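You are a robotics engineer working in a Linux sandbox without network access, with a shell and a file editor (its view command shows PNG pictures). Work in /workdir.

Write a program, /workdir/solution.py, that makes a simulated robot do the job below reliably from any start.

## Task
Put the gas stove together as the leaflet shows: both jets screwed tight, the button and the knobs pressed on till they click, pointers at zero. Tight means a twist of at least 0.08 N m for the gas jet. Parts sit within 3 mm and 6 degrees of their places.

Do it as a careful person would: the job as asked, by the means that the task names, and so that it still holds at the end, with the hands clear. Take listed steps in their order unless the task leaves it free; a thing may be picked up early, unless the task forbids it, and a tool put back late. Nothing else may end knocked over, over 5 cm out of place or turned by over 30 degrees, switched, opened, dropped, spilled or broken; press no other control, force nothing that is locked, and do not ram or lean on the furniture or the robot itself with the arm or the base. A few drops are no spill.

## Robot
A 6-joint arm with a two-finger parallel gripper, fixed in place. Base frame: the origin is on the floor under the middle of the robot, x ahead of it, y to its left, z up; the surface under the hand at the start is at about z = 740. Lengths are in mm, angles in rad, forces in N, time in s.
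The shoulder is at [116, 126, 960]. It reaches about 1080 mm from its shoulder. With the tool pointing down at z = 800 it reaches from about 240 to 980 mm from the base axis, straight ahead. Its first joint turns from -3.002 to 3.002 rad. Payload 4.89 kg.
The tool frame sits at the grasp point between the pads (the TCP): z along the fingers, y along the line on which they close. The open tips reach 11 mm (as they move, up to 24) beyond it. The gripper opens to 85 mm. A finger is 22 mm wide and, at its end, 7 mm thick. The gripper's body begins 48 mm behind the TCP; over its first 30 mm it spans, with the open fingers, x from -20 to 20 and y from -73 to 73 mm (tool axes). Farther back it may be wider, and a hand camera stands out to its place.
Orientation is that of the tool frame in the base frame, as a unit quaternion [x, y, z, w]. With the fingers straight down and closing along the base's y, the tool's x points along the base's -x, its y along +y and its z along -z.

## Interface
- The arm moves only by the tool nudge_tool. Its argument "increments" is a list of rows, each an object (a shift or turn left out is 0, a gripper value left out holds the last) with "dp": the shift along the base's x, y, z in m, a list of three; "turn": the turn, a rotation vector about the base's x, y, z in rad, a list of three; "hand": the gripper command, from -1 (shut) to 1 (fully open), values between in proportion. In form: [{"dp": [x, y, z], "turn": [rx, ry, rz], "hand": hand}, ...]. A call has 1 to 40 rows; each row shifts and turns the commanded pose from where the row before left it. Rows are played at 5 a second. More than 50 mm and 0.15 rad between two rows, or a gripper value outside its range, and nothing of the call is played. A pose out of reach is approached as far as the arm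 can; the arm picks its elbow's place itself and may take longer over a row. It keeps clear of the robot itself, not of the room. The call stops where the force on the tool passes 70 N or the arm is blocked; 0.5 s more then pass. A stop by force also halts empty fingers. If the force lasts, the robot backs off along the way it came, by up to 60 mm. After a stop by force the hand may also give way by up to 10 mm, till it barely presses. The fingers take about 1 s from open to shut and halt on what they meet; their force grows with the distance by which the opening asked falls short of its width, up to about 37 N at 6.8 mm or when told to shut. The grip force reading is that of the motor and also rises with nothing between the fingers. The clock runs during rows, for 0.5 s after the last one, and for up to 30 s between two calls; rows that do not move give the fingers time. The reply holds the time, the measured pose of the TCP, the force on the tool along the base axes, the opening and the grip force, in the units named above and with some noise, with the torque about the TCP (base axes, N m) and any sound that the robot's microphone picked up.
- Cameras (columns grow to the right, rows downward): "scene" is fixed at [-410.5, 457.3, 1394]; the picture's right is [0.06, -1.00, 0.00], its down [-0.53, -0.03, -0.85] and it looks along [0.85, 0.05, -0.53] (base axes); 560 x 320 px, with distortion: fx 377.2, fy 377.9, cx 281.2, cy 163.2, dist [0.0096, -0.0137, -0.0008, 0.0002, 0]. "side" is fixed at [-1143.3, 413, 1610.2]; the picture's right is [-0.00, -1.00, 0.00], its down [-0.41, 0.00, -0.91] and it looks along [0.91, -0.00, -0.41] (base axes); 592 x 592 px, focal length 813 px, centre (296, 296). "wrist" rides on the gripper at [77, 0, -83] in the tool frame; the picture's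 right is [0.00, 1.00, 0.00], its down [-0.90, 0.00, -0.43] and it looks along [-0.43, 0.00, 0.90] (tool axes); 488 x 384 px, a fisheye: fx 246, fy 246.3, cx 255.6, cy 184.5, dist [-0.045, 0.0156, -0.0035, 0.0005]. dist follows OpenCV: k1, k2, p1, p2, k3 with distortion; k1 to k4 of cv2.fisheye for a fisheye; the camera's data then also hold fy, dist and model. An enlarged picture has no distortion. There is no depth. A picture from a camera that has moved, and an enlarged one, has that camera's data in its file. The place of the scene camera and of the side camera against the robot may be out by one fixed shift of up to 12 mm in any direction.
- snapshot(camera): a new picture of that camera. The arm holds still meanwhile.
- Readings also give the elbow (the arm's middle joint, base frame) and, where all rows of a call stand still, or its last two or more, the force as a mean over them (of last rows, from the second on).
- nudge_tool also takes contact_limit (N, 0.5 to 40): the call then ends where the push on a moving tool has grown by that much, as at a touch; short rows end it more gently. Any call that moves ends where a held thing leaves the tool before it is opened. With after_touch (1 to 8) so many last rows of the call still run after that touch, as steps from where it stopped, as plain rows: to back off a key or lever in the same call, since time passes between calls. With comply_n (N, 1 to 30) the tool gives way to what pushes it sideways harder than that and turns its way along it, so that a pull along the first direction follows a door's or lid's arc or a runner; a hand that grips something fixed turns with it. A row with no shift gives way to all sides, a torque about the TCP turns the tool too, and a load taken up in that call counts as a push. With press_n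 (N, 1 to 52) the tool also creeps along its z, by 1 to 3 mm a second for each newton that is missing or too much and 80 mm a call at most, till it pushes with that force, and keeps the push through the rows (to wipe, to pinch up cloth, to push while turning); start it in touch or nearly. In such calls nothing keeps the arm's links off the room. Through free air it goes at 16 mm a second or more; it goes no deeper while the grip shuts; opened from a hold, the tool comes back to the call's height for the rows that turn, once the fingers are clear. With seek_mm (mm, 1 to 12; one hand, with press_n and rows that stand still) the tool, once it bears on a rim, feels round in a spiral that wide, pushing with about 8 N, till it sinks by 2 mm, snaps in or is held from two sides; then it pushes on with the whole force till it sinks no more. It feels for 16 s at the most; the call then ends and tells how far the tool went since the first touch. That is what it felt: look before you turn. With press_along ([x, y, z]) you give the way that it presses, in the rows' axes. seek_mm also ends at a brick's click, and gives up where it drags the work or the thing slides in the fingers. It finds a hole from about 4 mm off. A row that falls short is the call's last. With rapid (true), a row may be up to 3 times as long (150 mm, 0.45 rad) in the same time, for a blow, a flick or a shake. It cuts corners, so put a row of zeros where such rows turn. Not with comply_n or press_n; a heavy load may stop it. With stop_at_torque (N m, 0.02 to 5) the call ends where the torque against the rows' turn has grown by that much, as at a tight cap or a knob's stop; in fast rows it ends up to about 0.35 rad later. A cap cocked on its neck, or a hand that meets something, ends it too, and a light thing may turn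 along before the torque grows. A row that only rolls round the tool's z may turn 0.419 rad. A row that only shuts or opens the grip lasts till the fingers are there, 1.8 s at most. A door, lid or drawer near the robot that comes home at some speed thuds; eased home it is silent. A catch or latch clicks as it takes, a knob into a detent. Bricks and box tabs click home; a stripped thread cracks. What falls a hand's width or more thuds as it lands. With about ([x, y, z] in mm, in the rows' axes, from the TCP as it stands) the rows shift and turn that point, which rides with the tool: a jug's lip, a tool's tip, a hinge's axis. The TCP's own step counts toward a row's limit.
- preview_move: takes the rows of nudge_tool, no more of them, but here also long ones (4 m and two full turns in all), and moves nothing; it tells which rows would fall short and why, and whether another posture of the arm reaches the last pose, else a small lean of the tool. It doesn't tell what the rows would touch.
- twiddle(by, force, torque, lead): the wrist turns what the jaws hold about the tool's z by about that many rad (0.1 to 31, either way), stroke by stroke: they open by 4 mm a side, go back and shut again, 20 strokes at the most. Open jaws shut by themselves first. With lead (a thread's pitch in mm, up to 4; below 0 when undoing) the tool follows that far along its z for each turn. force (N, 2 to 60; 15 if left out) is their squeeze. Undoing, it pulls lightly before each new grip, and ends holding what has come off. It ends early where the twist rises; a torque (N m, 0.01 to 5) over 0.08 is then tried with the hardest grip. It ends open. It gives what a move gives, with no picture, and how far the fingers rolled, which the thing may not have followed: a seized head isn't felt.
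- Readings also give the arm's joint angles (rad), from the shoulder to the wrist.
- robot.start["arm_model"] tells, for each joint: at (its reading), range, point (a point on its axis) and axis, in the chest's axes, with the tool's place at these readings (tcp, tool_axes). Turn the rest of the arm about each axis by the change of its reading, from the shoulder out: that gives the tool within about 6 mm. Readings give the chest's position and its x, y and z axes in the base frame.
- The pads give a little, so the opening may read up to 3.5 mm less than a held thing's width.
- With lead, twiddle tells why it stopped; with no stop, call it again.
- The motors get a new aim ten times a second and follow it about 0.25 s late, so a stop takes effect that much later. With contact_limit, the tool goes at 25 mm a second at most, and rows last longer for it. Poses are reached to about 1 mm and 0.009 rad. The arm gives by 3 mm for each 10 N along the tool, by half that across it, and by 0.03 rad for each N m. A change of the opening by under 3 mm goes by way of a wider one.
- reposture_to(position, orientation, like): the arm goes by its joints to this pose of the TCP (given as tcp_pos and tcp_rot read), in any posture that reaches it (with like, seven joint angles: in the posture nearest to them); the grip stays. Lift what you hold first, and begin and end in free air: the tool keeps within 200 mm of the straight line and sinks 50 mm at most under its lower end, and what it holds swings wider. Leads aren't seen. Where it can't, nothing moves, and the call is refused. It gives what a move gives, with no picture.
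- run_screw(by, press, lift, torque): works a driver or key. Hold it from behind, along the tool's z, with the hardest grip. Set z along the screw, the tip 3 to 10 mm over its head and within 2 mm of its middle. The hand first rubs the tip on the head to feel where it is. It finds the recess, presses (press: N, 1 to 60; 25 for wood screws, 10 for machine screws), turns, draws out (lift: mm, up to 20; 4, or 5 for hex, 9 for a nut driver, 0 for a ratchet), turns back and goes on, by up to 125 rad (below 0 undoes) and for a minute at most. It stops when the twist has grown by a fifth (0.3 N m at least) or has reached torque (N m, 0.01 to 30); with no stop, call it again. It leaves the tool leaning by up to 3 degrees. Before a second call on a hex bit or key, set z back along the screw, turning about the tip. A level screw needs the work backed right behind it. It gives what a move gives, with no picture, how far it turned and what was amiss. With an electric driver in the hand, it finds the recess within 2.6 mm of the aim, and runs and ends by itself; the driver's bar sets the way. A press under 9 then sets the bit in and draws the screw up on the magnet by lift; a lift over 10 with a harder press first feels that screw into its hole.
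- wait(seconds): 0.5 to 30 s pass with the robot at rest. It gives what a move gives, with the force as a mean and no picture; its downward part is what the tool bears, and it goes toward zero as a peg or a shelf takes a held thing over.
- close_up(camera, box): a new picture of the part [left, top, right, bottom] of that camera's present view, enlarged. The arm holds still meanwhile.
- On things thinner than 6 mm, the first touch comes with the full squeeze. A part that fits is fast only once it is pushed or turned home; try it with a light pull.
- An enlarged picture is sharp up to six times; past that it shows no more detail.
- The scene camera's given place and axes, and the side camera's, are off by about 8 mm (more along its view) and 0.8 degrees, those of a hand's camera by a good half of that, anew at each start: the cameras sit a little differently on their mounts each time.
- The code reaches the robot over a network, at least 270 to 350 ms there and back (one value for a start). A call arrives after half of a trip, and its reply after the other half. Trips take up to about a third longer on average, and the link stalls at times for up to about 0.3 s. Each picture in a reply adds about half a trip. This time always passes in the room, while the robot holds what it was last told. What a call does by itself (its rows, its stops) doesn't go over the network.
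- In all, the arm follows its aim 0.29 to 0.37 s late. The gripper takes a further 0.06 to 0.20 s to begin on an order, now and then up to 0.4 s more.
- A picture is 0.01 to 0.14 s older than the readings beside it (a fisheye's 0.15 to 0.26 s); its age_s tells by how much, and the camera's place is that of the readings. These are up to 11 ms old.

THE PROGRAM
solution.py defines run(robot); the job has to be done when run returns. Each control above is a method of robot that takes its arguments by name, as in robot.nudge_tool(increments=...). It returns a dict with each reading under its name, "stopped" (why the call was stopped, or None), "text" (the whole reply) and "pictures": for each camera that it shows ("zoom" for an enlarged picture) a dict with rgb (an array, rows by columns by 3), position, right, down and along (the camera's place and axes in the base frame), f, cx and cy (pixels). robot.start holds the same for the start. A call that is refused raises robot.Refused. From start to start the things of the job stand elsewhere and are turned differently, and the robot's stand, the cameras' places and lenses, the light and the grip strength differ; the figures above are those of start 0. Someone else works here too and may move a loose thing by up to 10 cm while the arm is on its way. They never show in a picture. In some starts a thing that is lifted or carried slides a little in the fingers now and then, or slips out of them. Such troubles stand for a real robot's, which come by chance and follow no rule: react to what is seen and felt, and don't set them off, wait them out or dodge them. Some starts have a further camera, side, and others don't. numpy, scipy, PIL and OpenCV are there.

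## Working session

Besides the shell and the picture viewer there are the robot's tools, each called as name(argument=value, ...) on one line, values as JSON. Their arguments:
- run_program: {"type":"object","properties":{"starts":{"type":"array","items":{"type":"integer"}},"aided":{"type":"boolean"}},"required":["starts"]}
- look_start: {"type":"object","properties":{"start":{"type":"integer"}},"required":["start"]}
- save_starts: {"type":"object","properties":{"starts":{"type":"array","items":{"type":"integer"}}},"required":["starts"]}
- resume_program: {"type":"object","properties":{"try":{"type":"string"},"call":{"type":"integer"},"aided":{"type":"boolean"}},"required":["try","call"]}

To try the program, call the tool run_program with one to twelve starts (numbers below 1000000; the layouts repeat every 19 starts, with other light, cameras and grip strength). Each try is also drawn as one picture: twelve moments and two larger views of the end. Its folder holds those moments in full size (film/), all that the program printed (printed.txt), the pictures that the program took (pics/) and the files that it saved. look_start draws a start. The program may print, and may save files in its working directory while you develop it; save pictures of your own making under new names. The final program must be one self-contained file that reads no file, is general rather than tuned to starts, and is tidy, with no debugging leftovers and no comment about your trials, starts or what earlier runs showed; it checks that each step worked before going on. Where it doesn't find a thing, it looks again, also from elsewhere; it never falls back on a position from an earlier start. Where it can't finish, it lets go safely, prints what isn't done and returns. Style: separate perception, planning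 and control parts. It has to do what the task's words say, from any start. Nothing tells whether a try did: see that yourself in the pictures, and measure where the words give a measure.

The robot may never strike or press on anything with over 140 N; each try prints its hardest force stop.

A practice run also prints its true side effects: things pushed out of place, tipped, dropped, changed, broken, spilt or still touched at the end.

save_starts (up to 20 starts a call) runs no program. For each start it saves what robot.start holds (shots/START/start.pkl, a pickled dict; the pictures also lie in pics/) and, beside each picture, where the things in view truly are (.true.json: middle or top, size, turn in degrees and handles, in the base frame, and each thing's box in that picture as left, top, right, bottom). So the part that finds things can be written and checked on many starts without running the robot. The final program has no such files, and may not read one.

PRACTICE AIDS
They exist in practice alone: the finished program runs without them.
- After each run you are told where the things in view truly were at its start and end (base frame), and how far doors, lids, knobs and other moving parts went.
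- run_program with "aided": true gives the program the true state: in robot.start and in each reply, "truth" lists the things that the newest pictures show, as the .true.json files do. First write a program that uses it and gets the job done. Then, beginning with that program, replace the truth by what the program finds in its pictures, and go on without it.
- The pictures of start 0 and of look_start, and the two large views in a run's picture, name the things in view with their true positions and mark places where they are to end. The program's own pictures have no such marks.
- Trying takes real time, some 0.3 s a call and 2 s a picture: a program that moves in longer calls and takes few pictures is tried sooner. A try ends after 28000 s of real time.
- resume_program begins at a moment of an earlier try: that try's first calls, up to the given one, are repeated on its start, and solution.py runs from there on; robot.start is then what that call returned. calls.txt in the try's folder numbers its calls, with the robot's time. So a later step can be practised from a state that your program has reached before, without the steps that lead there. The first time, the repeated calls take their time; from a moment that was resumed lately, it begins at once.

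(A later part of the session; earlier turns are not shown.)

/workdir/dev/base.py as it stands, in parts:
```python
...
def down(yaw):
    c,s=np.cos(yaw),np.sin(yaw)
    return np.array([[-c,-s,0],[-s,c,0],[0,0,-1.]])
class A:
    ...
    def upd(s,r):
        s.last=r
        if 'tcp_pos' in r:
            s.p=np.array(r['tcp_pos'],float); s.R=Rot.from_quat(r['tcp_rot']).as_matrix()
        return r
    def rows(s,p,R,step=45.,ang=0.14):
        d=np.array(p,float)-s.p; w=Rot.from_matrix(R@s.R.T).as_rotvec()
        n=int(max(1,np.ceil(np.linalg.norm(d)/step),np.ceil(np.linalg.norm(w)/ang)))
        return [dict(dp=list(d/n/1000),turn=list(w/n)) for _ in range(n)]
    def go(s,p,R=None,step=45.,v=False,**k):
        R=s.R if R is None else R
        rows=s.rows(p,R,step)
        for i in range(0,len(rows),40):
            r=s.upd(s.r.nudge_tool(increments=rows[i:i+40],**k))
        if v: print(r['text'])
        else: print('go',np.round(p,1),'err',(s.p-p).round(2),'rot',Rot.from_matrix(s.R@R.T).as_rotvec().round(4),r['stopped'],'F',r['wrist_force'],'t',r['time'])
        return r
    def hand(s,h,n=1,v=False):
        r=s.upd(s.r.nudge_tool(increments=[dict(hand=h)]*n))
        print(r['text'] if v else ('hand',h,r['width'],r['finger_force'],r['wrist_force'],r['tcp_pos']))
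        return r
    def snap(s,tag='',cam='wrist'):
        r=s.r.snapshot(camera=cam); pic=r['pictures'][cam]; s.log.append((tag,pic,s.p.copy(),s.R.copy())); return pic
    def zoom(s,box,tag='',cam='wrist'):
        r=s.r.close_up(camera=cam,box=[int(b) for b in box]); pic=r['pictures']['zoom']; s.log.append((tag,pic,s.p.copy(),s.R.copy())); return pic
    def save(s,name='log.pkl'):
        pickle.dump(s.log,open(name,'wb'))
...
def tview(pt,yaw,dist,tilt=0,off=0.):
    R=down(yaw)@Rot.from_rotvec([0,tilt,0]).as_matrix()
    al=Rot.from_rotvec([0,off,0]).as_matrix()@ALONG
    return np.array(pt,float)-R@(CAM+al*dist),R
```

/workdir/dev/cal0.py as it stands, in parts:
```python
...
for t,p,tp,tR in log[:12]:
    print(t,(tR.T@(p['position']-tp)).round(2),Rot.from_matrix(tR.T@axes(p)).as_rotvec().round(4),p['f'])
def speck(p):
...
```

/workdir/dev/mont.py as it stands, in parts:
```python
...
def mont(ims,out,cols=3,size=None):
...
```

```bash
cd /workdir; cat runs/005*/printed.txt
```

```text
go [ 623    0 1080] err [ 0.3 -0.9  1.1] rot [ 0.0033 -0.003   0.0031] None F [-0.5, -0.3, 0.3] t 2.1
go [500. 450. 900.] err [-0.3  1.7 -2.4] rot [-0.0096  0.0027  0.0012] None F [-1.1, 0.0, 0.1] t 5.6
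zero asked [0 0 0] got [0. 0. 0.] pos [-0.3  1.7 -2.4] rot [-0.0078  0.0034  0.0012] 6.9 None
zero asked [0 0 0] got [ 0.   0.  -0.1] pos [-0.3  1.7 -2.5] rot [-0.0078  0.0034  0.0012] 8.2 None
zero asked [0 0 0] got [0. 0. 0.] pos [-0.3  1.7 -2.5] rot [-0.0078  0.0034  0.0012] 9.5 None
wait [-0.3  1.7 -2.5]
wait [-0.3  1.7 -2.5]
x asked [0.3 0.  0. ] got [0. 0. 0.] pos [-0.3  1.7 -2.5] rot [-0.0078  0.0034  0.0012] 14.6 None
x asked [0.3 0.  0. ] got [0.1 0.1 1.2] pos [-0.2  1.8 -1.3] rot [-0.0078  0.0034  0.0012] 15.9 None
x asked [0.3 0.  0. ] got [0.8 0.  0.1] pos [ 0.6  1.8 -1.2] rot [-0.0078  0.0034  0.0012] 17.2 None
x asked [0.3 0.  0. ] got [0. 0. 0.] pos [ 0.6  1.8 -1.2] rot [-0.0078  0.0034  0.0012] 18.5 None
x asked [0.3 0.  0. ] got [0. 0. 0.] pos [ 0.6  1.8 -1.2] rot [-0.0078  0.0034  0.0012] 19.8 None
x asked [0.3 0.  0. ] got [0. 0. 0.] pos [ 0.6  1.8 -1.2] rot [-0.0078  0.0034  0.0012] 21.1 None
x asked [-0.3  0.   0. ] got [0. 0. 0.] pos [ 0.6  1.8 -1.2] rot [-0.0078  0.0034  0.0012] 22.4 None
x asked [-0.3  0.   0. ] got [0. 0. 0.] pos [ 0.6  1.8 -1.2] rot [-0.0078  0.0034  0.0012] 23.6 None
x asked [-0.3  0.   0. ] got [0. 0. 0.] pos [ 0.6  1.8 -1.2] rot [-0.0078  0.0034  0.0012] 24.9 None
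x asked [-0.3  0.   0. ] got [-0.6 -0.8 -0.2] pos [ 0.   1.  -1.4] rot [-0.0078  0.0034  0.0012] 26.3 None
x asked [-0.3  0.   0. ] got [-0.1  0.  -0.1] pos [-0.1  1.  -1.5] rot [-0.0078  0.0034  0.0012] 27.6 None
x asked [-0.3  0.   0. ] got [-0.7  0.  -0.1] pos [-0.8  1.  -1.6] rot [-0.0078  0.0034  0.0012] 28.9 None
y asked [0. 1. 0.] got [-0.2  1.   0.2] pos [-1.   2.  -1.4] rot [-0.0078  0.0034  0.0012] 30.1 None
y asked [0. 1. 0.] got [ 0.7  0.9 -0.1] pos [-0.3  2.9 -1.5] rot [-0.0078  0.0034  0.0012] 31.4 None
y asked [0. 1. 0.] got [0.2 1.  1. ] pos [-0.1  3.9 -0.5] rot [-0.0078  0.0034  0.0012] 32.8 None
y asked [0. 1. 0.] got [ 0.   0.7 -0.4] pos [-0.1  4.6 -0.9] rot [-0.0078  0.0034  0.0012] 34.0 None
y asked [ 0. -1.  0.] got [ 0.3 -1.   0.2] pos [ 0.2  3.6 -0.7] rot [-0.0078  0.0034  0.0012] 35.3 None
y asked [ 0. -1.  0.] got [-0.4 -1.1 -0.2] pos [-0.2  2.5 -0.9] rot [-0.0078  0.0034  0.0012] 36.6 None
y asked [ 0. -1.  0.] got [ 0.5 -0.8  0.1] pos [ 0.3  1.7 -0.8] rot [-0.0078  0.0034  0.0012] 37.9 None
y asked [ 0. -1.  0.] got [-0.3 -1.   0.2] pos [ 0.   0.7 -0.6] rot [-0.0078  0.0034  0.0012] 39.2 None
z asked [ 0.  0. -5.] got [-0.7  0.6 -5.4] pos [-0.7  1.3 -6. ] rot [-0.0078  0.0034  0.0012] 40.5 None
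z asked [ 0.  0. -5.] got [ 1.  -0.2 -4.8] pos [  0.3   1.1 -10.8] rot [-0.0078  0.0034  0.0012] 41.8 None
z asked [ 0.  0. -5.] got [ 0.1  0.1 -5. ] pos [  0.4   1.2 -15.8] rot [-0.0078  0.0034  0.0012] 43.2 None
z asked [ 0.  0. -5.] got [-1.1  0.  -4.8] pos [ -0.7   1.2 -20.6] rot [-0.0078  0.0034  0.0012] 44.5 None
z asked [0. 0. 5.] got [-0.3 -0.3  5. ] pos [ -1.    0.9 -15.6] rot [-0.0078  0.0034  0.0012] 45.9 None
z asked [0. 0. 5.] got [0.1 0.1 5.1] pos [ -0.9   1.  -10.5] rot [-0.0078  0.0034  0.0012] 47.1 None
z asked [0. 0. 5.] got [0.3 0.1 4.1] pos [-0.6  1.1 -6.4] rot [-0.0052  0.0023  0.0012] 48.4 None
z asked [0. 0. 5.] got [-0.2  0.   5.5] pos [-0.8  1.1 -0.9] rot [-0.0078  0.0034  0.0012] 49.7 None
Z asked [  0.   0. -40.] got [  1.   -1.3 -38.7] pos [  0.2  -0.2 -39.6] rot [-0.0078  0.0034  0.0012] 51.6 None
zero asked [0 0 0] got [0.1 0.  0.1] pos [  0.3  -0.2 -39.5] rot [-0.0078  0.0034  0.0012] 53.1 None
Z asked [ 0.  0. 40.] got [ 0.  2. 38.] pos [ 0.3  1.8 -1.5] rot [-0.0078  0.0034  0.0012] 55.0 None
zero asked [0 0 0] got [ 0.1 -0.2  0.1] pos [ 0.4  1.6 -1.4] rot [-0.0078  0.0034  0.0012] 56.5 None
Z asked [  0.   0. -40.] got [ -1.   -0.4 -40.3] pos [ -0.6   1.2 -41.7] rot [-0.0078  0.0034  0.0012] 58.4 None
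zero asked [0 0 0] got [0.1 0.1 0.2] pos [ -0.5   1.3 -41.5] rot [-0.0078  0.0034  0.0012] 59.9 None
Z asked [ 0.  0. 40.] got [-0.2  0.5 39.4] pos [-0.7  1.8 -2.1] rot [-0.0078  0.0034  0.0012] 61.9 None
zero asked [0 0 0] got [0. 0. 0.] pos [-0.7  1.8 -2.1] rot [-0.0078  0.0034  0.0012] 63.4 None
Z asked [  0.   0. -40.] got [  0.3  -0.4 -39.3] pos [ -0.4   1.4 -41.4] rot [-0.0059  0.0041  0.0012] 65.3 None
zero asked [0 0 0] got [0.  0.2 0.2] pos [ -0.4   1.6 -41.2] rot [-0.0078  0.0034  0.0012] 66.8 None
Z asked [ 0.  0. 40.] got [ 0.2 -0.5 40. ] pos [-0.2  1.1 -1.2] rot [-0.0078  0.0034  0.0012] 68.6 None
zero asked [0 0 0] got [0.  0.2 0.1] pos [-0.2  1.3 -1.1] rot [-0.0078  0.0034  0.0012] 70.1 None
Zc asked [  0.   0. -40.] got [  0.4  -0.7 -40. ] pos [  0.2   0.6 -41.1] rot [-0.0078  0.0034  0.0012] 72.8 None
Z0 asked [ 0.  0. 40.] got [-1.2  0.  40.3] pos [-1.   0.6 -0.8] rot [-0.0078  0.0034  0.0012] 75.3 None
Zc asked [  0.   0. -40.] got [  1.    0.1 -39.7] pos [  0.    0.7 -40.5] rot [-0.0078  0.0034  0.0012] 78.0 None
Z0 asked [ 0.  0. 40.] got [-0.3  0.4 40. ] pos [-0.3  1.1 -0.5] rot [-0.0078  0.0034  0.0012] 80.5 None
Zc asked [  0.   0. -40.] got [  0.9   0.1 -40. ] pos [  0.6   1.2 -40.5] rot [-0.0078  0.0034  0.0012] 83.2 None
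Z0 asked [ 0.  0. 40.] got [-0.1  0.9 39.4] pos [ 0.5  2.1 -1.1] rot [-0.0078  0.0034  0.0012] 85.7 None
X asked [160.   0.   0.] got [ 1.595e+02  3.000e-01 -1.000e-01] pos [160.    2.4  -1.2] rot [-0.0067  0.006   0.0012] 87.6 None
X asked [-160.    0.    0.] got [-161.4   -0.4    1. ] pos [-1.4  2.  -0.2] rot [-0.0063 -0.0003  0.0012] 89.6 None
X asked [160.   0.   0.] got [158.9  -0.3  -3.6] pos [157.5   1.7  -3.8] rot [-0.0067  0.006   0.0012] 91.4 None
X asked [-160.    0.    0.] got [-158.9   -1.4    3.1] pos [-1.4  0.3 -0.7] rot [-0.0045  0.0004  0.0012] 93.3 None
X asked [160.   0.   0.] got [159.7  -0.2   0.2] pos [ 1.583e+02  1.000e-01 -5.000e-01] rot [-0.0067  0.006   0.0012] 95.4 None
X asked [-160.    0.    0.] got [-157.9    1.1    1.7] pos [0.4 1.2 1.2] rot [-0.0063 -0.0003  0.0012] 97.3 None
go [500. 450. 900.] err [-0.4 -0.6 -0.6] rot [0.003  0.0033 0.0012] None F [-1.0, -0.1, 0.3] t 98.6
go [500. 450. 900.] err [-0.3 -0.6 -0.6] rot [0.003  0.0033 0.0012] None F [0.3, 0.6, 0.4] t 100.0
go [500. 450. 900.] err [ 0.4  0.6 -0.5] rot [-0.006  -0.0067 -0.0077] None F [0.4, 0.3, -0.3] t 101.2
go [500. 450. 900.] err [-0.4  0.5  0.4] rot [0.003  0.0033 0.0012] None F [0.5, -0.5, -0.4] t 102.5
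go [500. 450. 900.] err [-0.3 -0.4 -0.6] rot [0.003  0.0033 0.0012] None F [0.5, 0.3, -0.3] t 103.7
rx asked [0 0 0] got [ 0.1 -0.1 -0.9] pos [-0.2 -0.5 -1.5] rot [0.003  0.0033 0.0012] 105.0 None
rx asked [0 0 0] got [0.  0.  0.1] pos [-0.2 -0.5 -1.4] rot [0.003  0.0033 0.0012] 106.3 None
rx asked [0 0 0] got [-0.1 -0.1  0. ] pos [-0.3 -0.6 -1.4] rot [ 0.013  -0.0056  0.0012] 107.5 None
('hand', 0, 42.6, 0.0, [-0.4, -0.4, -0.2], [499.7, 449.4, 898.6])
('hand', -0.5, 20.9, 0.2, [-0.6, 0.0, 0.5], [499.7, 449.4, 898.6])
('hand', -1, 0.2, 27.7, [-0.7, 0.3, -0.4], [499.7, 449.4, 898.6])
('hand', 1, 85.0, 0.0, [-0.5, -0.4, 0.6], [499.7, 449.4, 898.6])
```

View /workdir/pics/a.png

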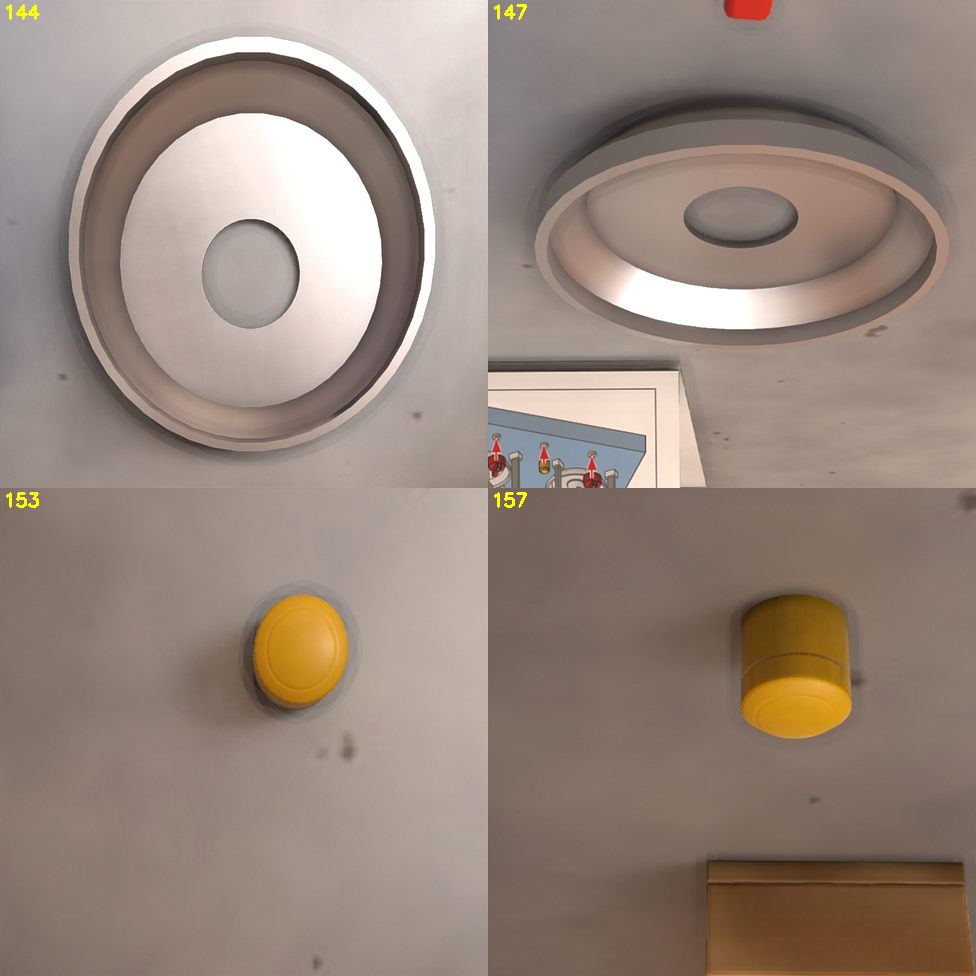

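```bash
cd /workdir; cat > dev/geo.py <<'E'
import pickle, numpy as np, cv2
from scipy.spatial.transform import Rotation as Rot
np.set_printoptions(suppress=True,linewidth=200)
class Cam:
    def __init__(s,p,x=np.zeros(6)):
        M=np.array([p['right'],p['down'],p['along']]).T
        u,_,v=np.linalg.svd(M); A=u@v
        s.o=np.array(p['position'])+A@x[:3]; s.A=A@Rot.from_rotvec(x[3:6]).as_matrix(); s.p=p; s.rgb=p['rgb']
    def proj(s,P):
        v=(np.asarray(P,float)-s.o)@s.A; p=s.p
        return np.stack([p['cx']+p['f']*v[...,0]/v[...,2],p['cy']+p['f']*v[...,1]/v[...,2]],-1)
    def plane(s,c,ex,ey,w,h,res):
        u=(np.arange(int(w/res))-int(w/res)/2)*res; v=(np.arange(int(h/res))-int(h/res)/2)*res
        P=np.asarray(c,float)+u[None,:,None]*np.asarray(ex)-v[:,None,None]*np.asarray(ey)
        m=s.proj(P).astype(np.float32)
        return cv2.remap(s.rgb,m[...,0],m[...,1],cv2.INTER_CUBIC)[...,::-1].copy()
def grid(im,res,step=5,lab=2,y0=0):
    h,w=im.shape[:2]; o=im.copy()
    n=int(max(h,w)*res/2/step)+1
    for k in range(-n,n+1):
        x=int(round(w/2+k*step/res)); y=int(round(h/2-k*step/res))
        cv2.line(o,(x,0),(x,h),(0,255,0) if k else (0,0,255),1); cv2.line(o,(0,y),(w,y),(0,255,0) if k else (0,0,255),1)
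    im=cv2.addWeighted(im,0.7,o,0.3,0)
    for k in range(-n,n+1):
        x=int(round(w/2+k*step/res)); y=int(round(h/2-k*step/res))
        if k%lab==0:
            cv2.putText(im,f'{k*step:g}',(x,12),0,0.4,(0,255,255),1); cv2.putText(im,f'{k*step+y0:g}',(0,y),0,0.4,(0,255,255),1)
    return im
E
cat > dev/m1.py <<'E'
import sys; sys.path.insert(0,'dev')
from geo import *; from mont import mont
log=pickle.load(open('runs/004_start0/log.pkl','rb')); x=np.load('dev/x004.npy')
C=[Cam(l[1],x) for l in log]
y0=np.radians(-47); ex=np.array([np.cos(y0),np.sin(y0),0]); ey=np.array([-np.sin(y0),np.cos(y0),0]); ez=np.array([0,0,1.])
c=np.array([527,476,0.])
ims=[]
def side(k,pt,z0,w=50,h=50):
    cam=C[k]; d=np.array(pt)-cam.o; d[2]=0; d/=np.linalg.norm(d); e=np.cross(d,ez)
    return grid(cam.plane([pt[0],pt[1],z0],e,ez,w,h,w/600),w/600,5 if w<100 else 10,1,z0)
def top(k,pt,z,w=50):
    return grid(C[k].plane([pt[0],pt[1],z],ex,ey,w,w,w/600),w/600,5 if w<100 else 10,1)
if __name__=='__main__':
    for i,l in enumerate(log): print(i,l[0],end='; ')
    mont([grid(C[10].plane(c+ez*z,ex,ey,260,240,0.25),0.25,10,1) for z in (784,796)],'pics/a.png',2)
E
python3 dev/m1.py
```

```text
0 cal; 1 cal; 2 cal; 3 cal; 4 cal; 5 cal; 6 cal; 7 cal; 8 cal; 9 cal; 10 cal; 11 cal; 12 feat; 13 feat; 14 feat; 15 feat; 16 feat; 17 feat; 18 feat; 19 feat; 20 jet; 21 jet; 22 tube; 23 tube; 24 knob; 25 knob; 26 crown; 27 crown; 28 cap; 29 cap; 30 dish; 31 dish; 32 button; 33 button; 
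```

View /workdir/pics/a.png

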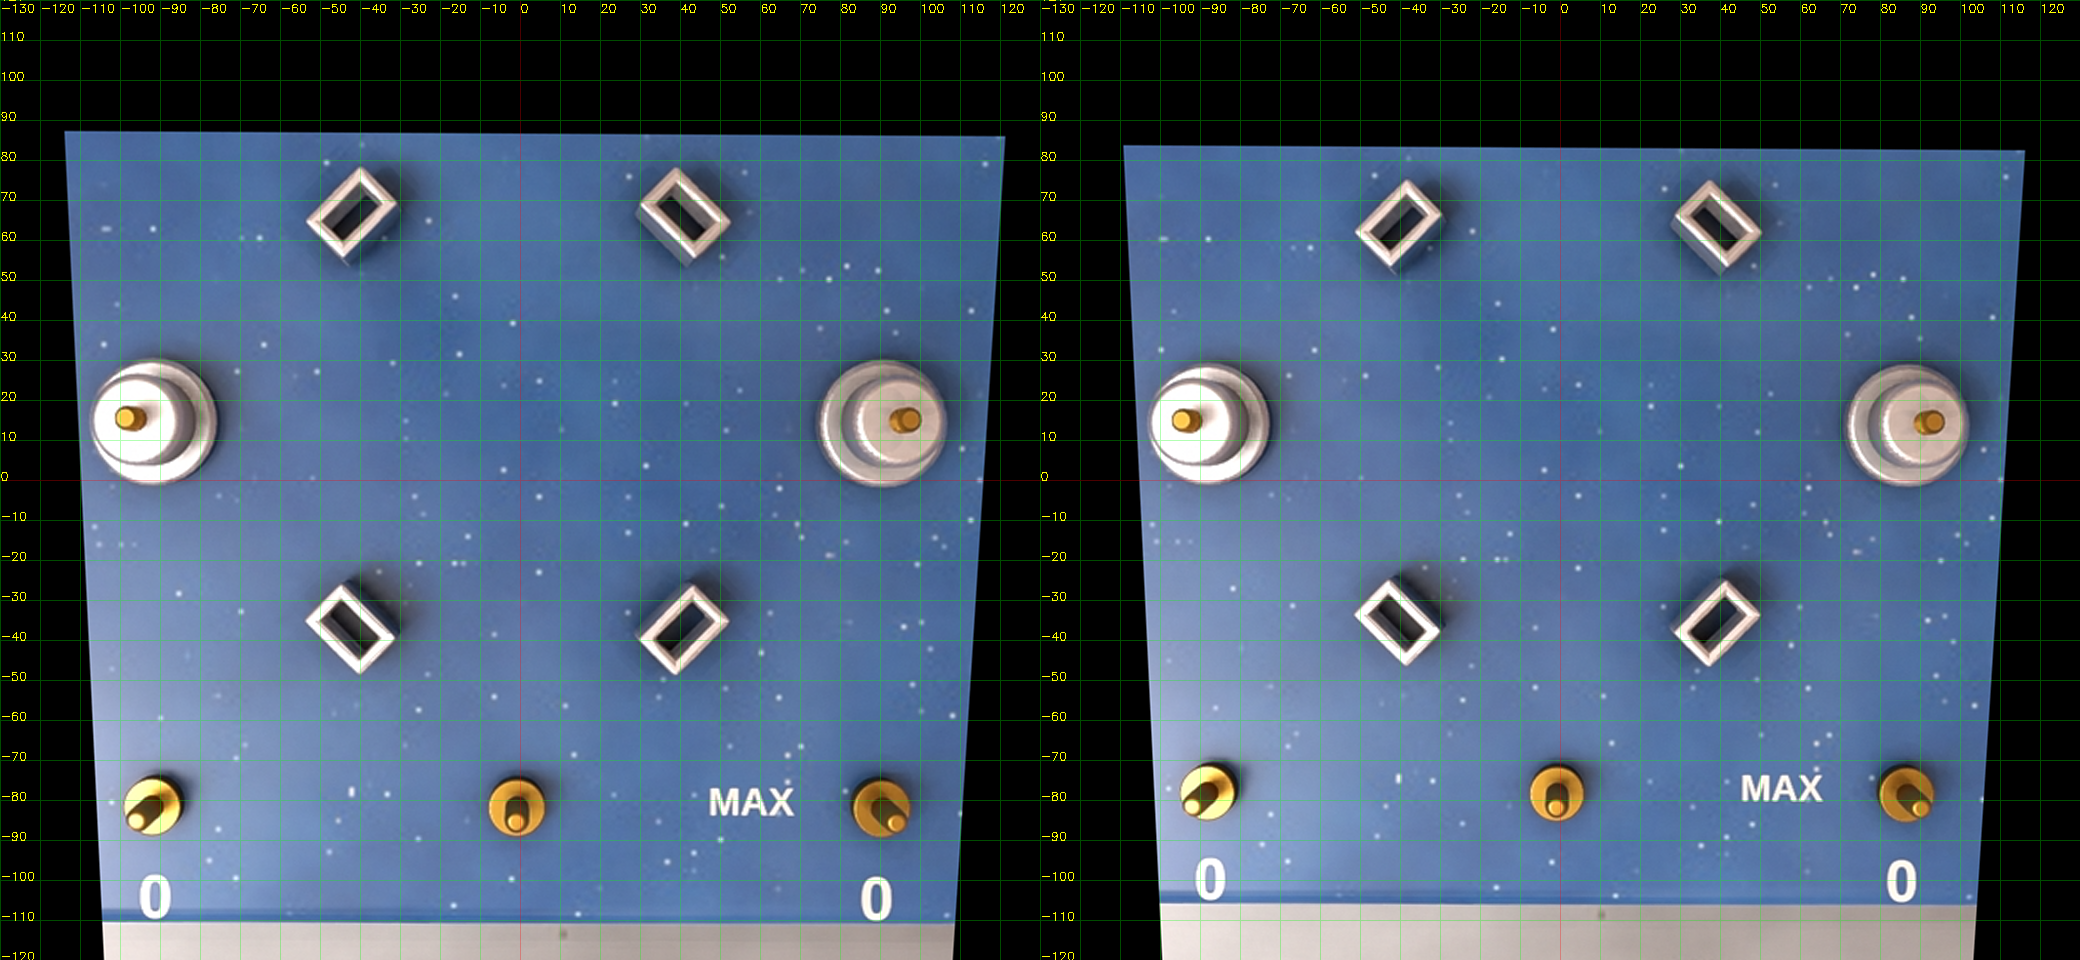

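```bash
cd /workdir; cat > dev/m2.py <<'E'
from m1 import *
S=lambda u,v: c+ex*u+ey*v
mont([side(13,S(-90.8,-80.7),795,40,40),side(15,S(-0.8,-81),795,40,40),side(17,S(-90.6,14.3),795,40,40),side(19,S(-41,-35.4),795,40,40),
 side(21,[288,455],750,30,30),side(23,[286,556],760,60,60),side(25,[307,634],755,50,50),side(27,[146,642],755,70,70),side(33,[748,130],750,50,50)],'pics/a.png',3)
E
cd /workdir; PYTHONPATH=dev python3 dev/m2.py
```

```text
Traceback (most recent call last):
  File "/workdir/dev/m2.py", line 1, in <module>
    from m1 import *
  File "/workdir/dev/m1.py", line 2, in <module>
    from geo import *; from mont import mont
    ^^^^^^^^^^^^^^^^^
  File "/workdir/dev/geo.py", line 1, in <module>
    import pickle, numpy as np, cv2
ModuleNotFoundError: No module named 'cv2'
```

View /workdir/pics/a.png

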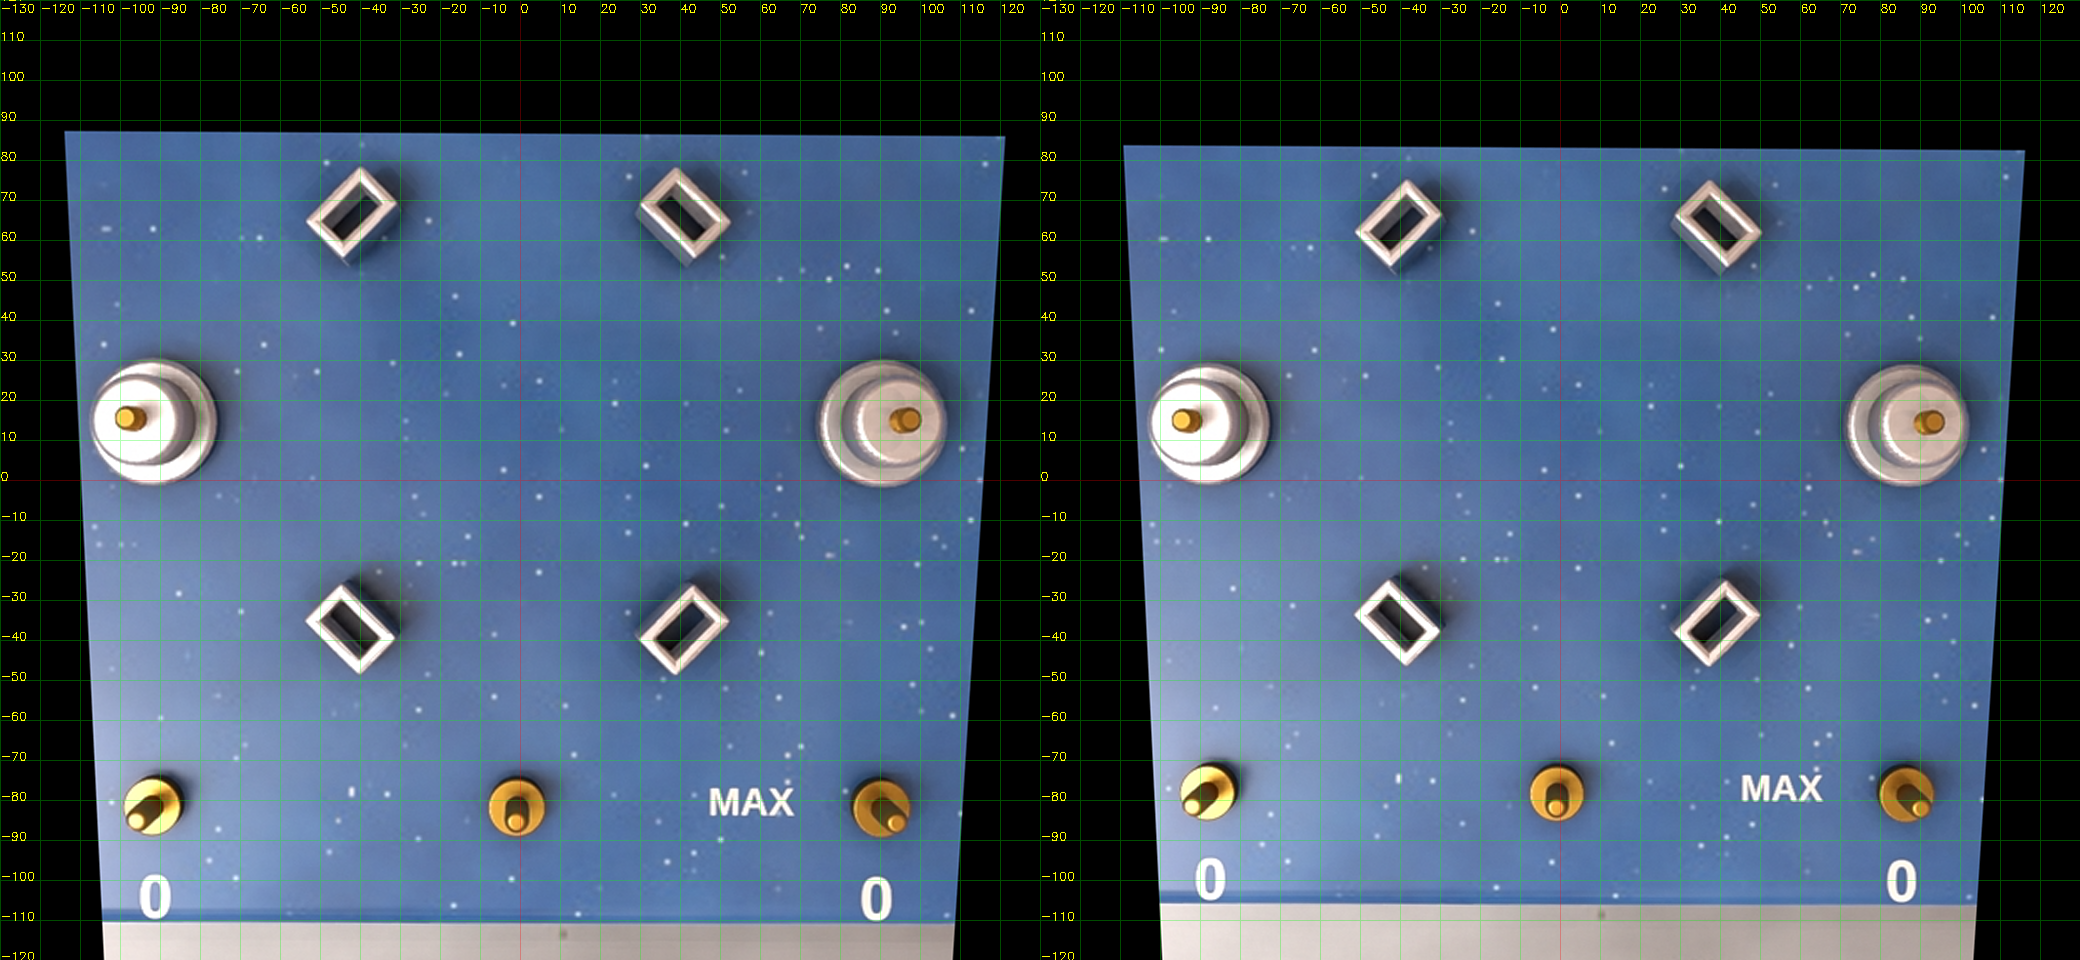

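```bash
cd /workdir; python3 dev/m2.py
```

```text
Traceback (most recent call last):
  File "/workdir/dev/m2.py", line 4, in <module>
    side(21,[288,455],750,30,30),side(23,[286,556],760,60,60),side(25,[307,634],755,50,50),side(27,[146,642],755,70,70),side(33,[748,130],750,50,50)],'pics/a.png',3)
    ~~~~^^^^^^^^^^^^^^^^^^^^^^^^
  File "/workdir/dev/m1.py", line 9, in side
    cam=C[k]; d=np.array(pt)-cam.o; d[2]=0; d/=np.linalg.norm(d); e=np.cross(d,ez)
                ~~~~~~~~~~~~^~~~~~
ValueError: operands could not be broadcast together with shapes (2,) (3,) 
```

View /workdir/pics/a.png

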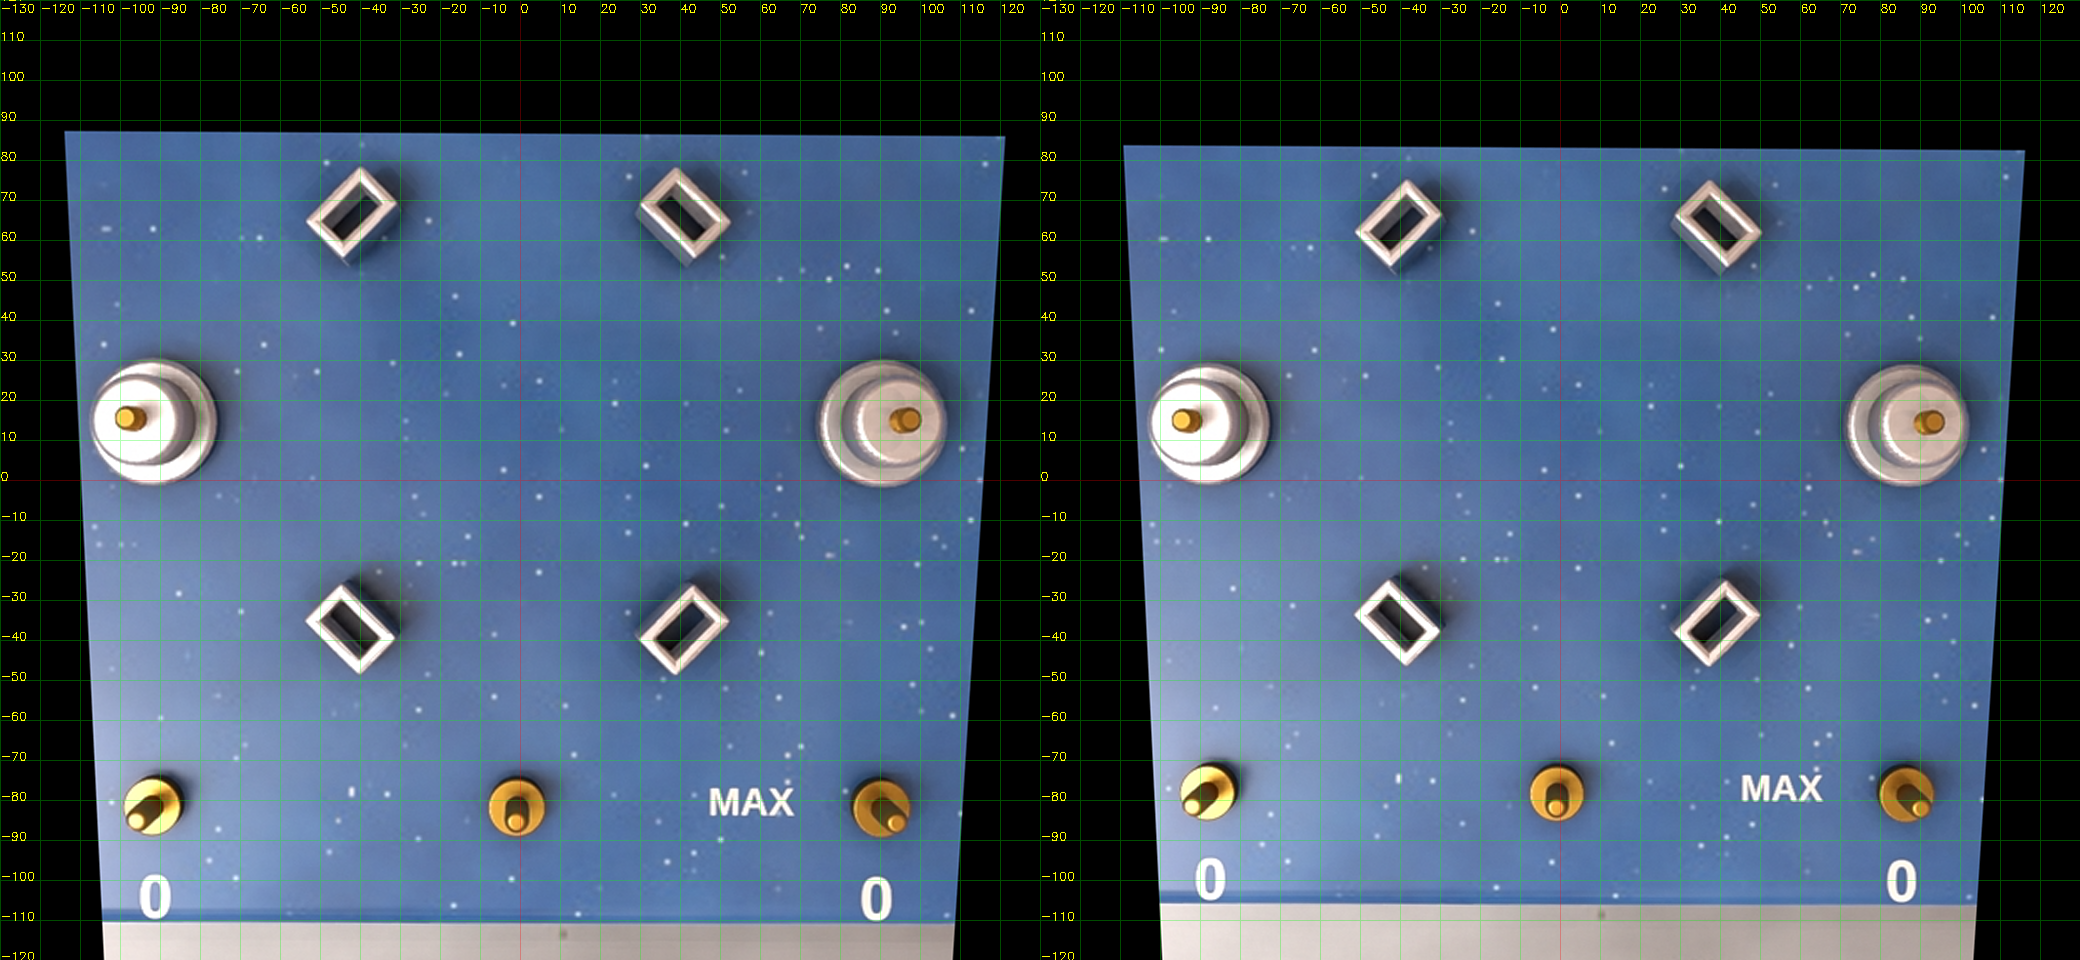

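```bash
cd /workdir; sed -i 's/d=np.array(pt)-cam.o; d\[2\]=0/d=np.array([pt[0],pt[1],0.])-cam.o; d[2]=0/' dev/m1.py; rm pics/a.png; python3 dev/m2.py; ls -la pics/a.png
```

```text
-rw-r--r-- 1 agent agent 3158810 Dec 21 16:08 pics/a.png
```

View /workdir/pics/a.png

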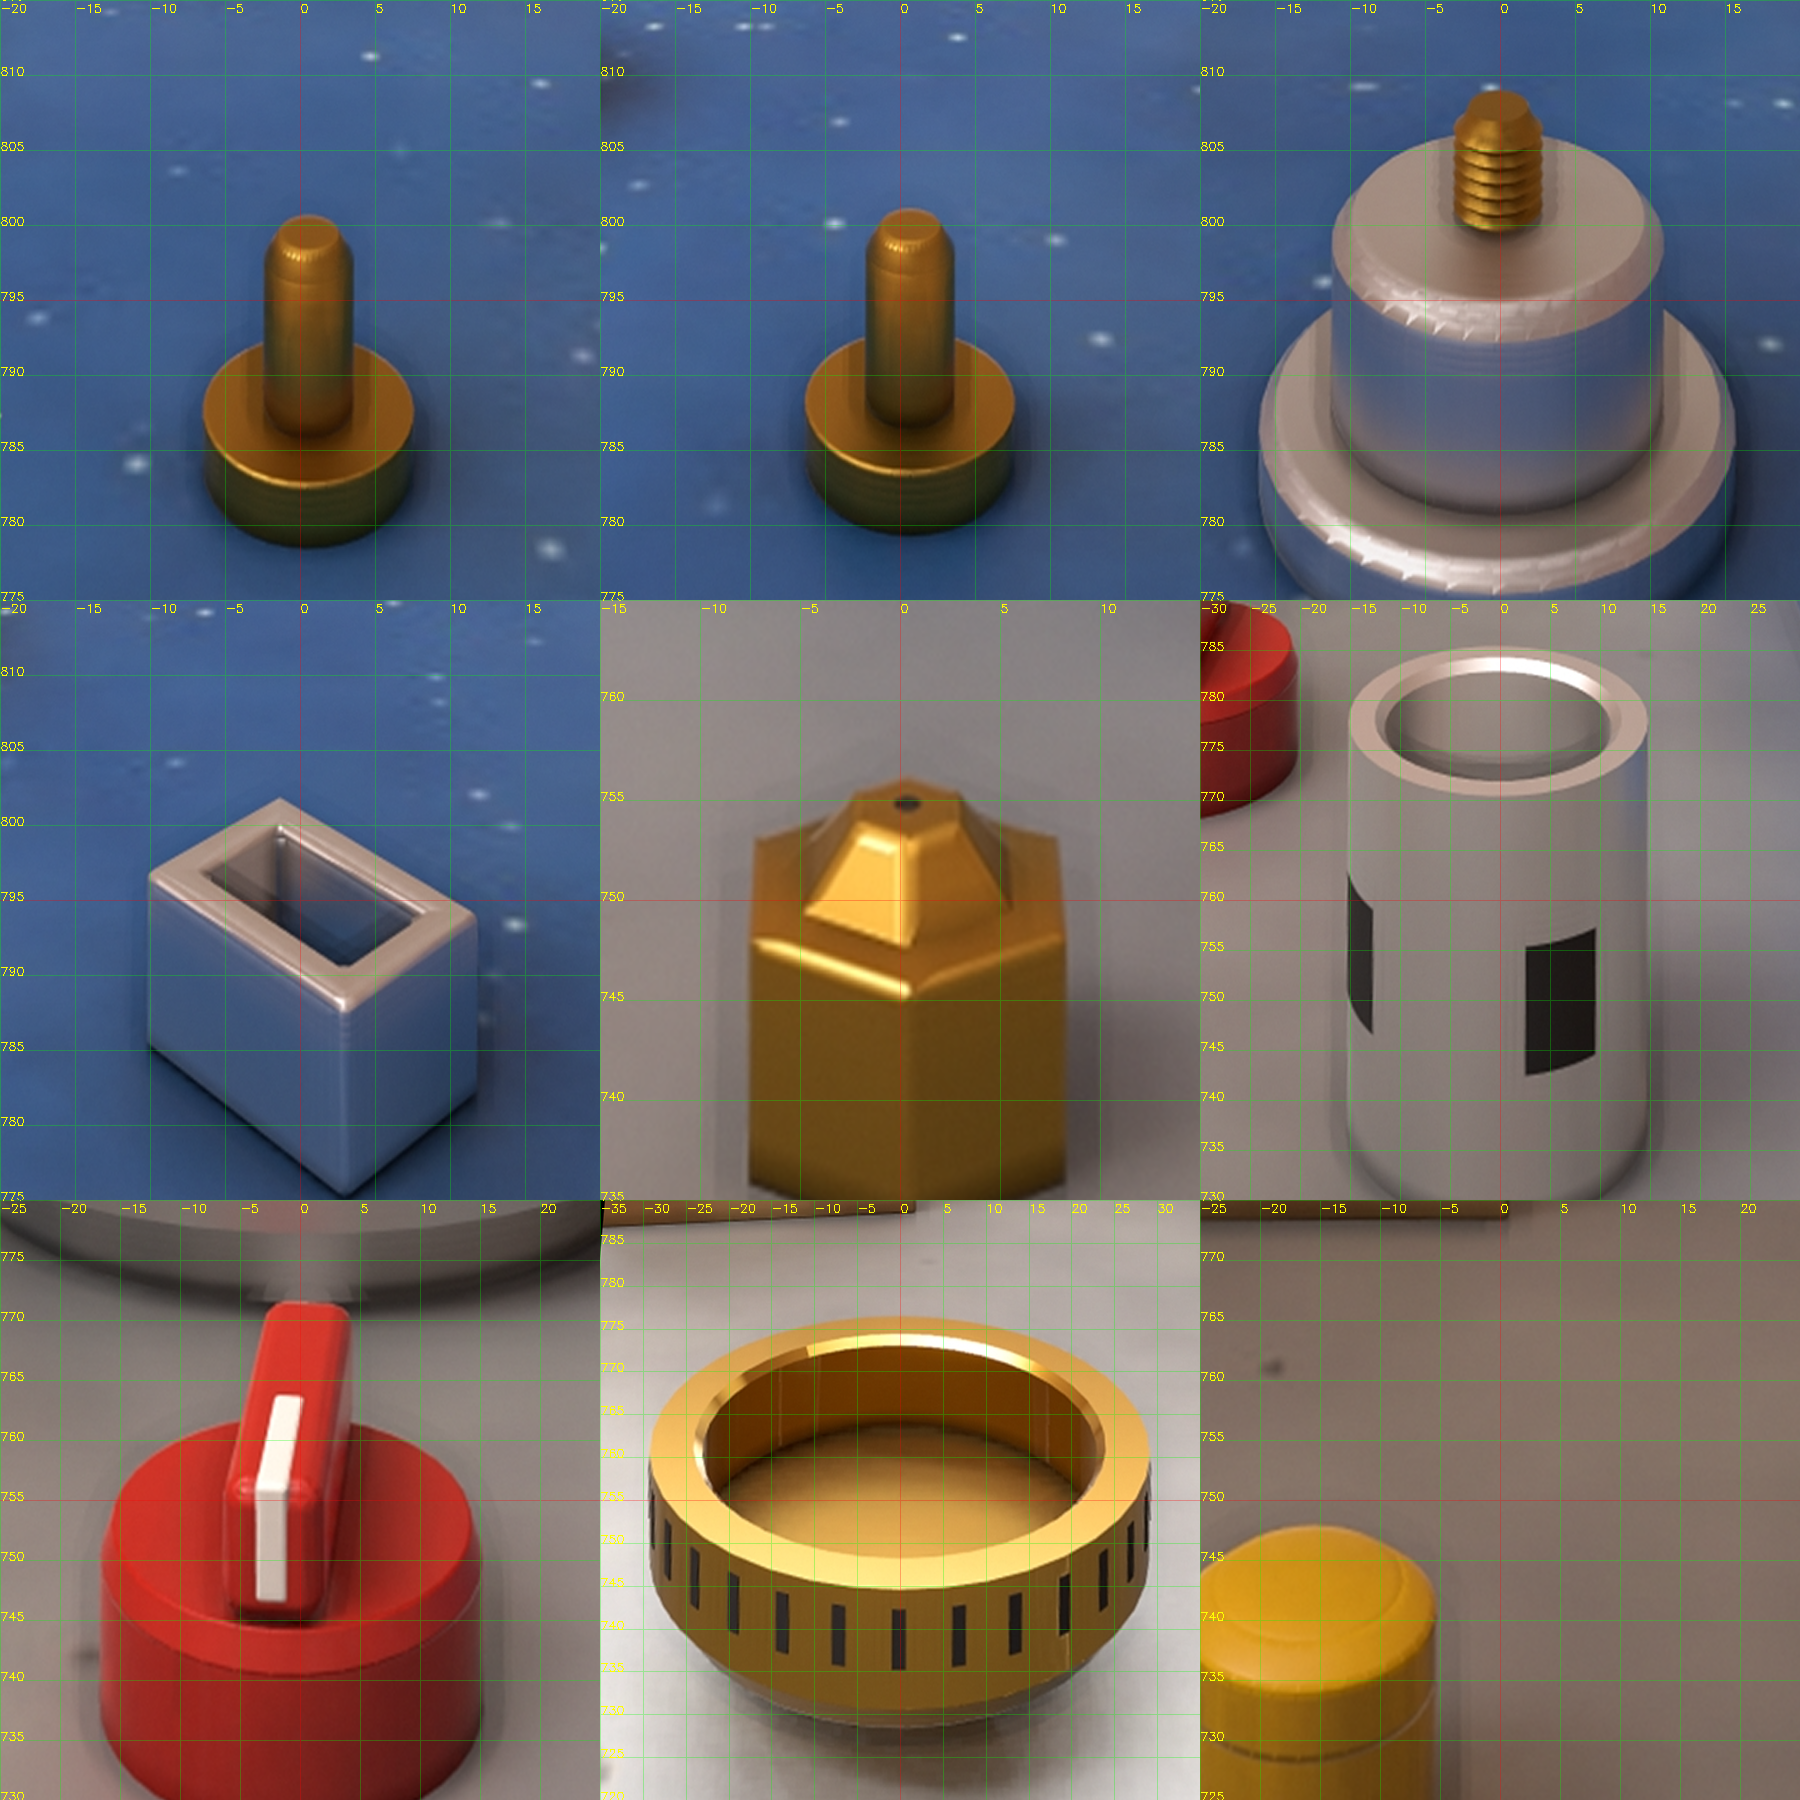

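```bash
cd /workdir && cat >> dev/base.py <<'E'
def touch(a,dz=30,lim=3,step=2.0,v=True):
    n=int(np.ceil(dz/step))
    r=a.upd(a.r.nudge_tool(increments=[dict(dp=[0,0,-step/1000])]*n,contact_limit=lim))
    if v: print('touch',r['tcp_pos'],r['wrist_force'],r['wrist_torque'],r['width'],r['stopped'],r['time'])
    return r
def fine(a,p,R=None):
    R=a.R if R is None else R
    for i in range(4):
        if np.abs(a.p-p).max()<0.6 and i: break
        a.upd(a.r.nudge_tool(increments=a.rows(p,R if i==0 else a.R,step=20)))
def H(w): return float(np.clip(w/42.5-1,-1,1))
def ext(a,cam,pt,mm,tag=''):
    p=a.r.start['pictures'][cam]; v=np.array([p['right'],p['down'],p['along']])@(np.array(pt)-p['position'])
    u=np.array([p['cx'],p['cy']])+p['f']*v[:2]/v[2]; h=p['f']*mm/2/v[2]
    return a.zoom([u[0]-h,u[1]-h,u[0]+h,u[1]+h],tag,cam)
E
cat > dev/e4.py <<'E'
def run(robot):
    a=A(robot)
    y0=np.radians(43)
    a.go([623,0,1080],down(y0))
    C=np.array([527,476,0.]); ex=np.array([np.cos(y0-np.pi/2),np.sin(y0-np.pi/2),0]); ey=np.array([np.cos(y0),np.sin(y0),0])
    S=lambda u,v,z: C+ex*u+ey*v+[0,0,z]
    for u in (300,0,-300):
        a.go(S(u,-130,1150),down(y0)); robot.wait(seconds=0.5); a.snap('env'); a.zoom([105,35,405,335],'env')
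    for u in (-150,150):
        p,R=tview(S(u,230,880),y0,330,-0.45,0); a.go(p,R); robot.wait(seconds=0.5); a.zoom([155,85,355,285],'leaf')
    a.go(S(-50,-300,1000),down(y0))
    a.go(S(-50,-300,785),down(y0))
    for w in (85,70,58,44,30,16,0):
        a.hand(H(w)); a.go(S(-50,-300,772)); touch(a); r=a.upd(robot.wait(seconds=0.5)); print(r['tcp_pos'],r['mean force']); 
        a.go(a.p+[0,0,15])
    a.go(a.p+[0,0,100]); a.go(S(0,10,850)); a.go(S(0,10,820)); r=touch(a); print(r['text']); r=a.upd(robot.wait(seconds=0.5)); print(r['tcp_pos'],r['mean force'])
    a.go(S(0,10,920)); 
    for n,pt,yaw,w,zt in [('crown',[146,642],43,58,752),('cap',[362,356],43,58,745),('knob',[307,634],37,8,756),('jet',[288,455],43,16,742),('tube',[286,556],43,30,765),('bar',[286,800],50,6,826)]:
        tip=11+np.sqrt(57.15**2-(w/2-4.9)**2)-43.5
        P=np.array([*pt,zt+tip]); R=down(np.radians(yaw))
        a.hand(H(w+18)); a.go([*pt,920],R); a.go(P+[0,0,45]); fine(a,P+[0,0,40],R); touch(a,40,6,4)
        r=a.hand(-1); a.zoom([155,180,355,380],n); P=a.p.copy()
        touchup=a.go(P+[0,0,30],step=10); a.go([*pt,1000]); print(a.upd(robot.wait(seconds=1))['mean force']); a.zoom([155,180,355,380],n)
        Q=np.array([200,480,1030.])
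        a.go(Q,down(np.pi/2)); R2=Rot.from_rotvec([0,0.55,0]).as_matrix()@down(np.pi/2); 
        R2=Rot.from_rotvec([0,0.55,0]).as_matrix()@down(0 if n!='bar' else np.pi/2)
        a.go(Q,R2); ext(a,'scene',a.p+R2[:,2]*(25 if n!='bar' else 60),100 if n!='bar' else 190,n)
        R3=Rot.from_rotvec([0,0.6,0]).as_matrix()@R2
        if n!='bar': a.go(Q,R3); ext(a,'scene',a.p+R2[:,2]*25,100,n)
        a.go([*pt,1000],R); a.go(P+[0,0,30],R); fine(a,P+[0,0,25],R); touch(a,27,5,3); a.hand(H(w+18)); a.go([*pt,920])
        a.save()
E
cat dev/base.py dev/e4.py > solution.py
```

```text
(no output)
```

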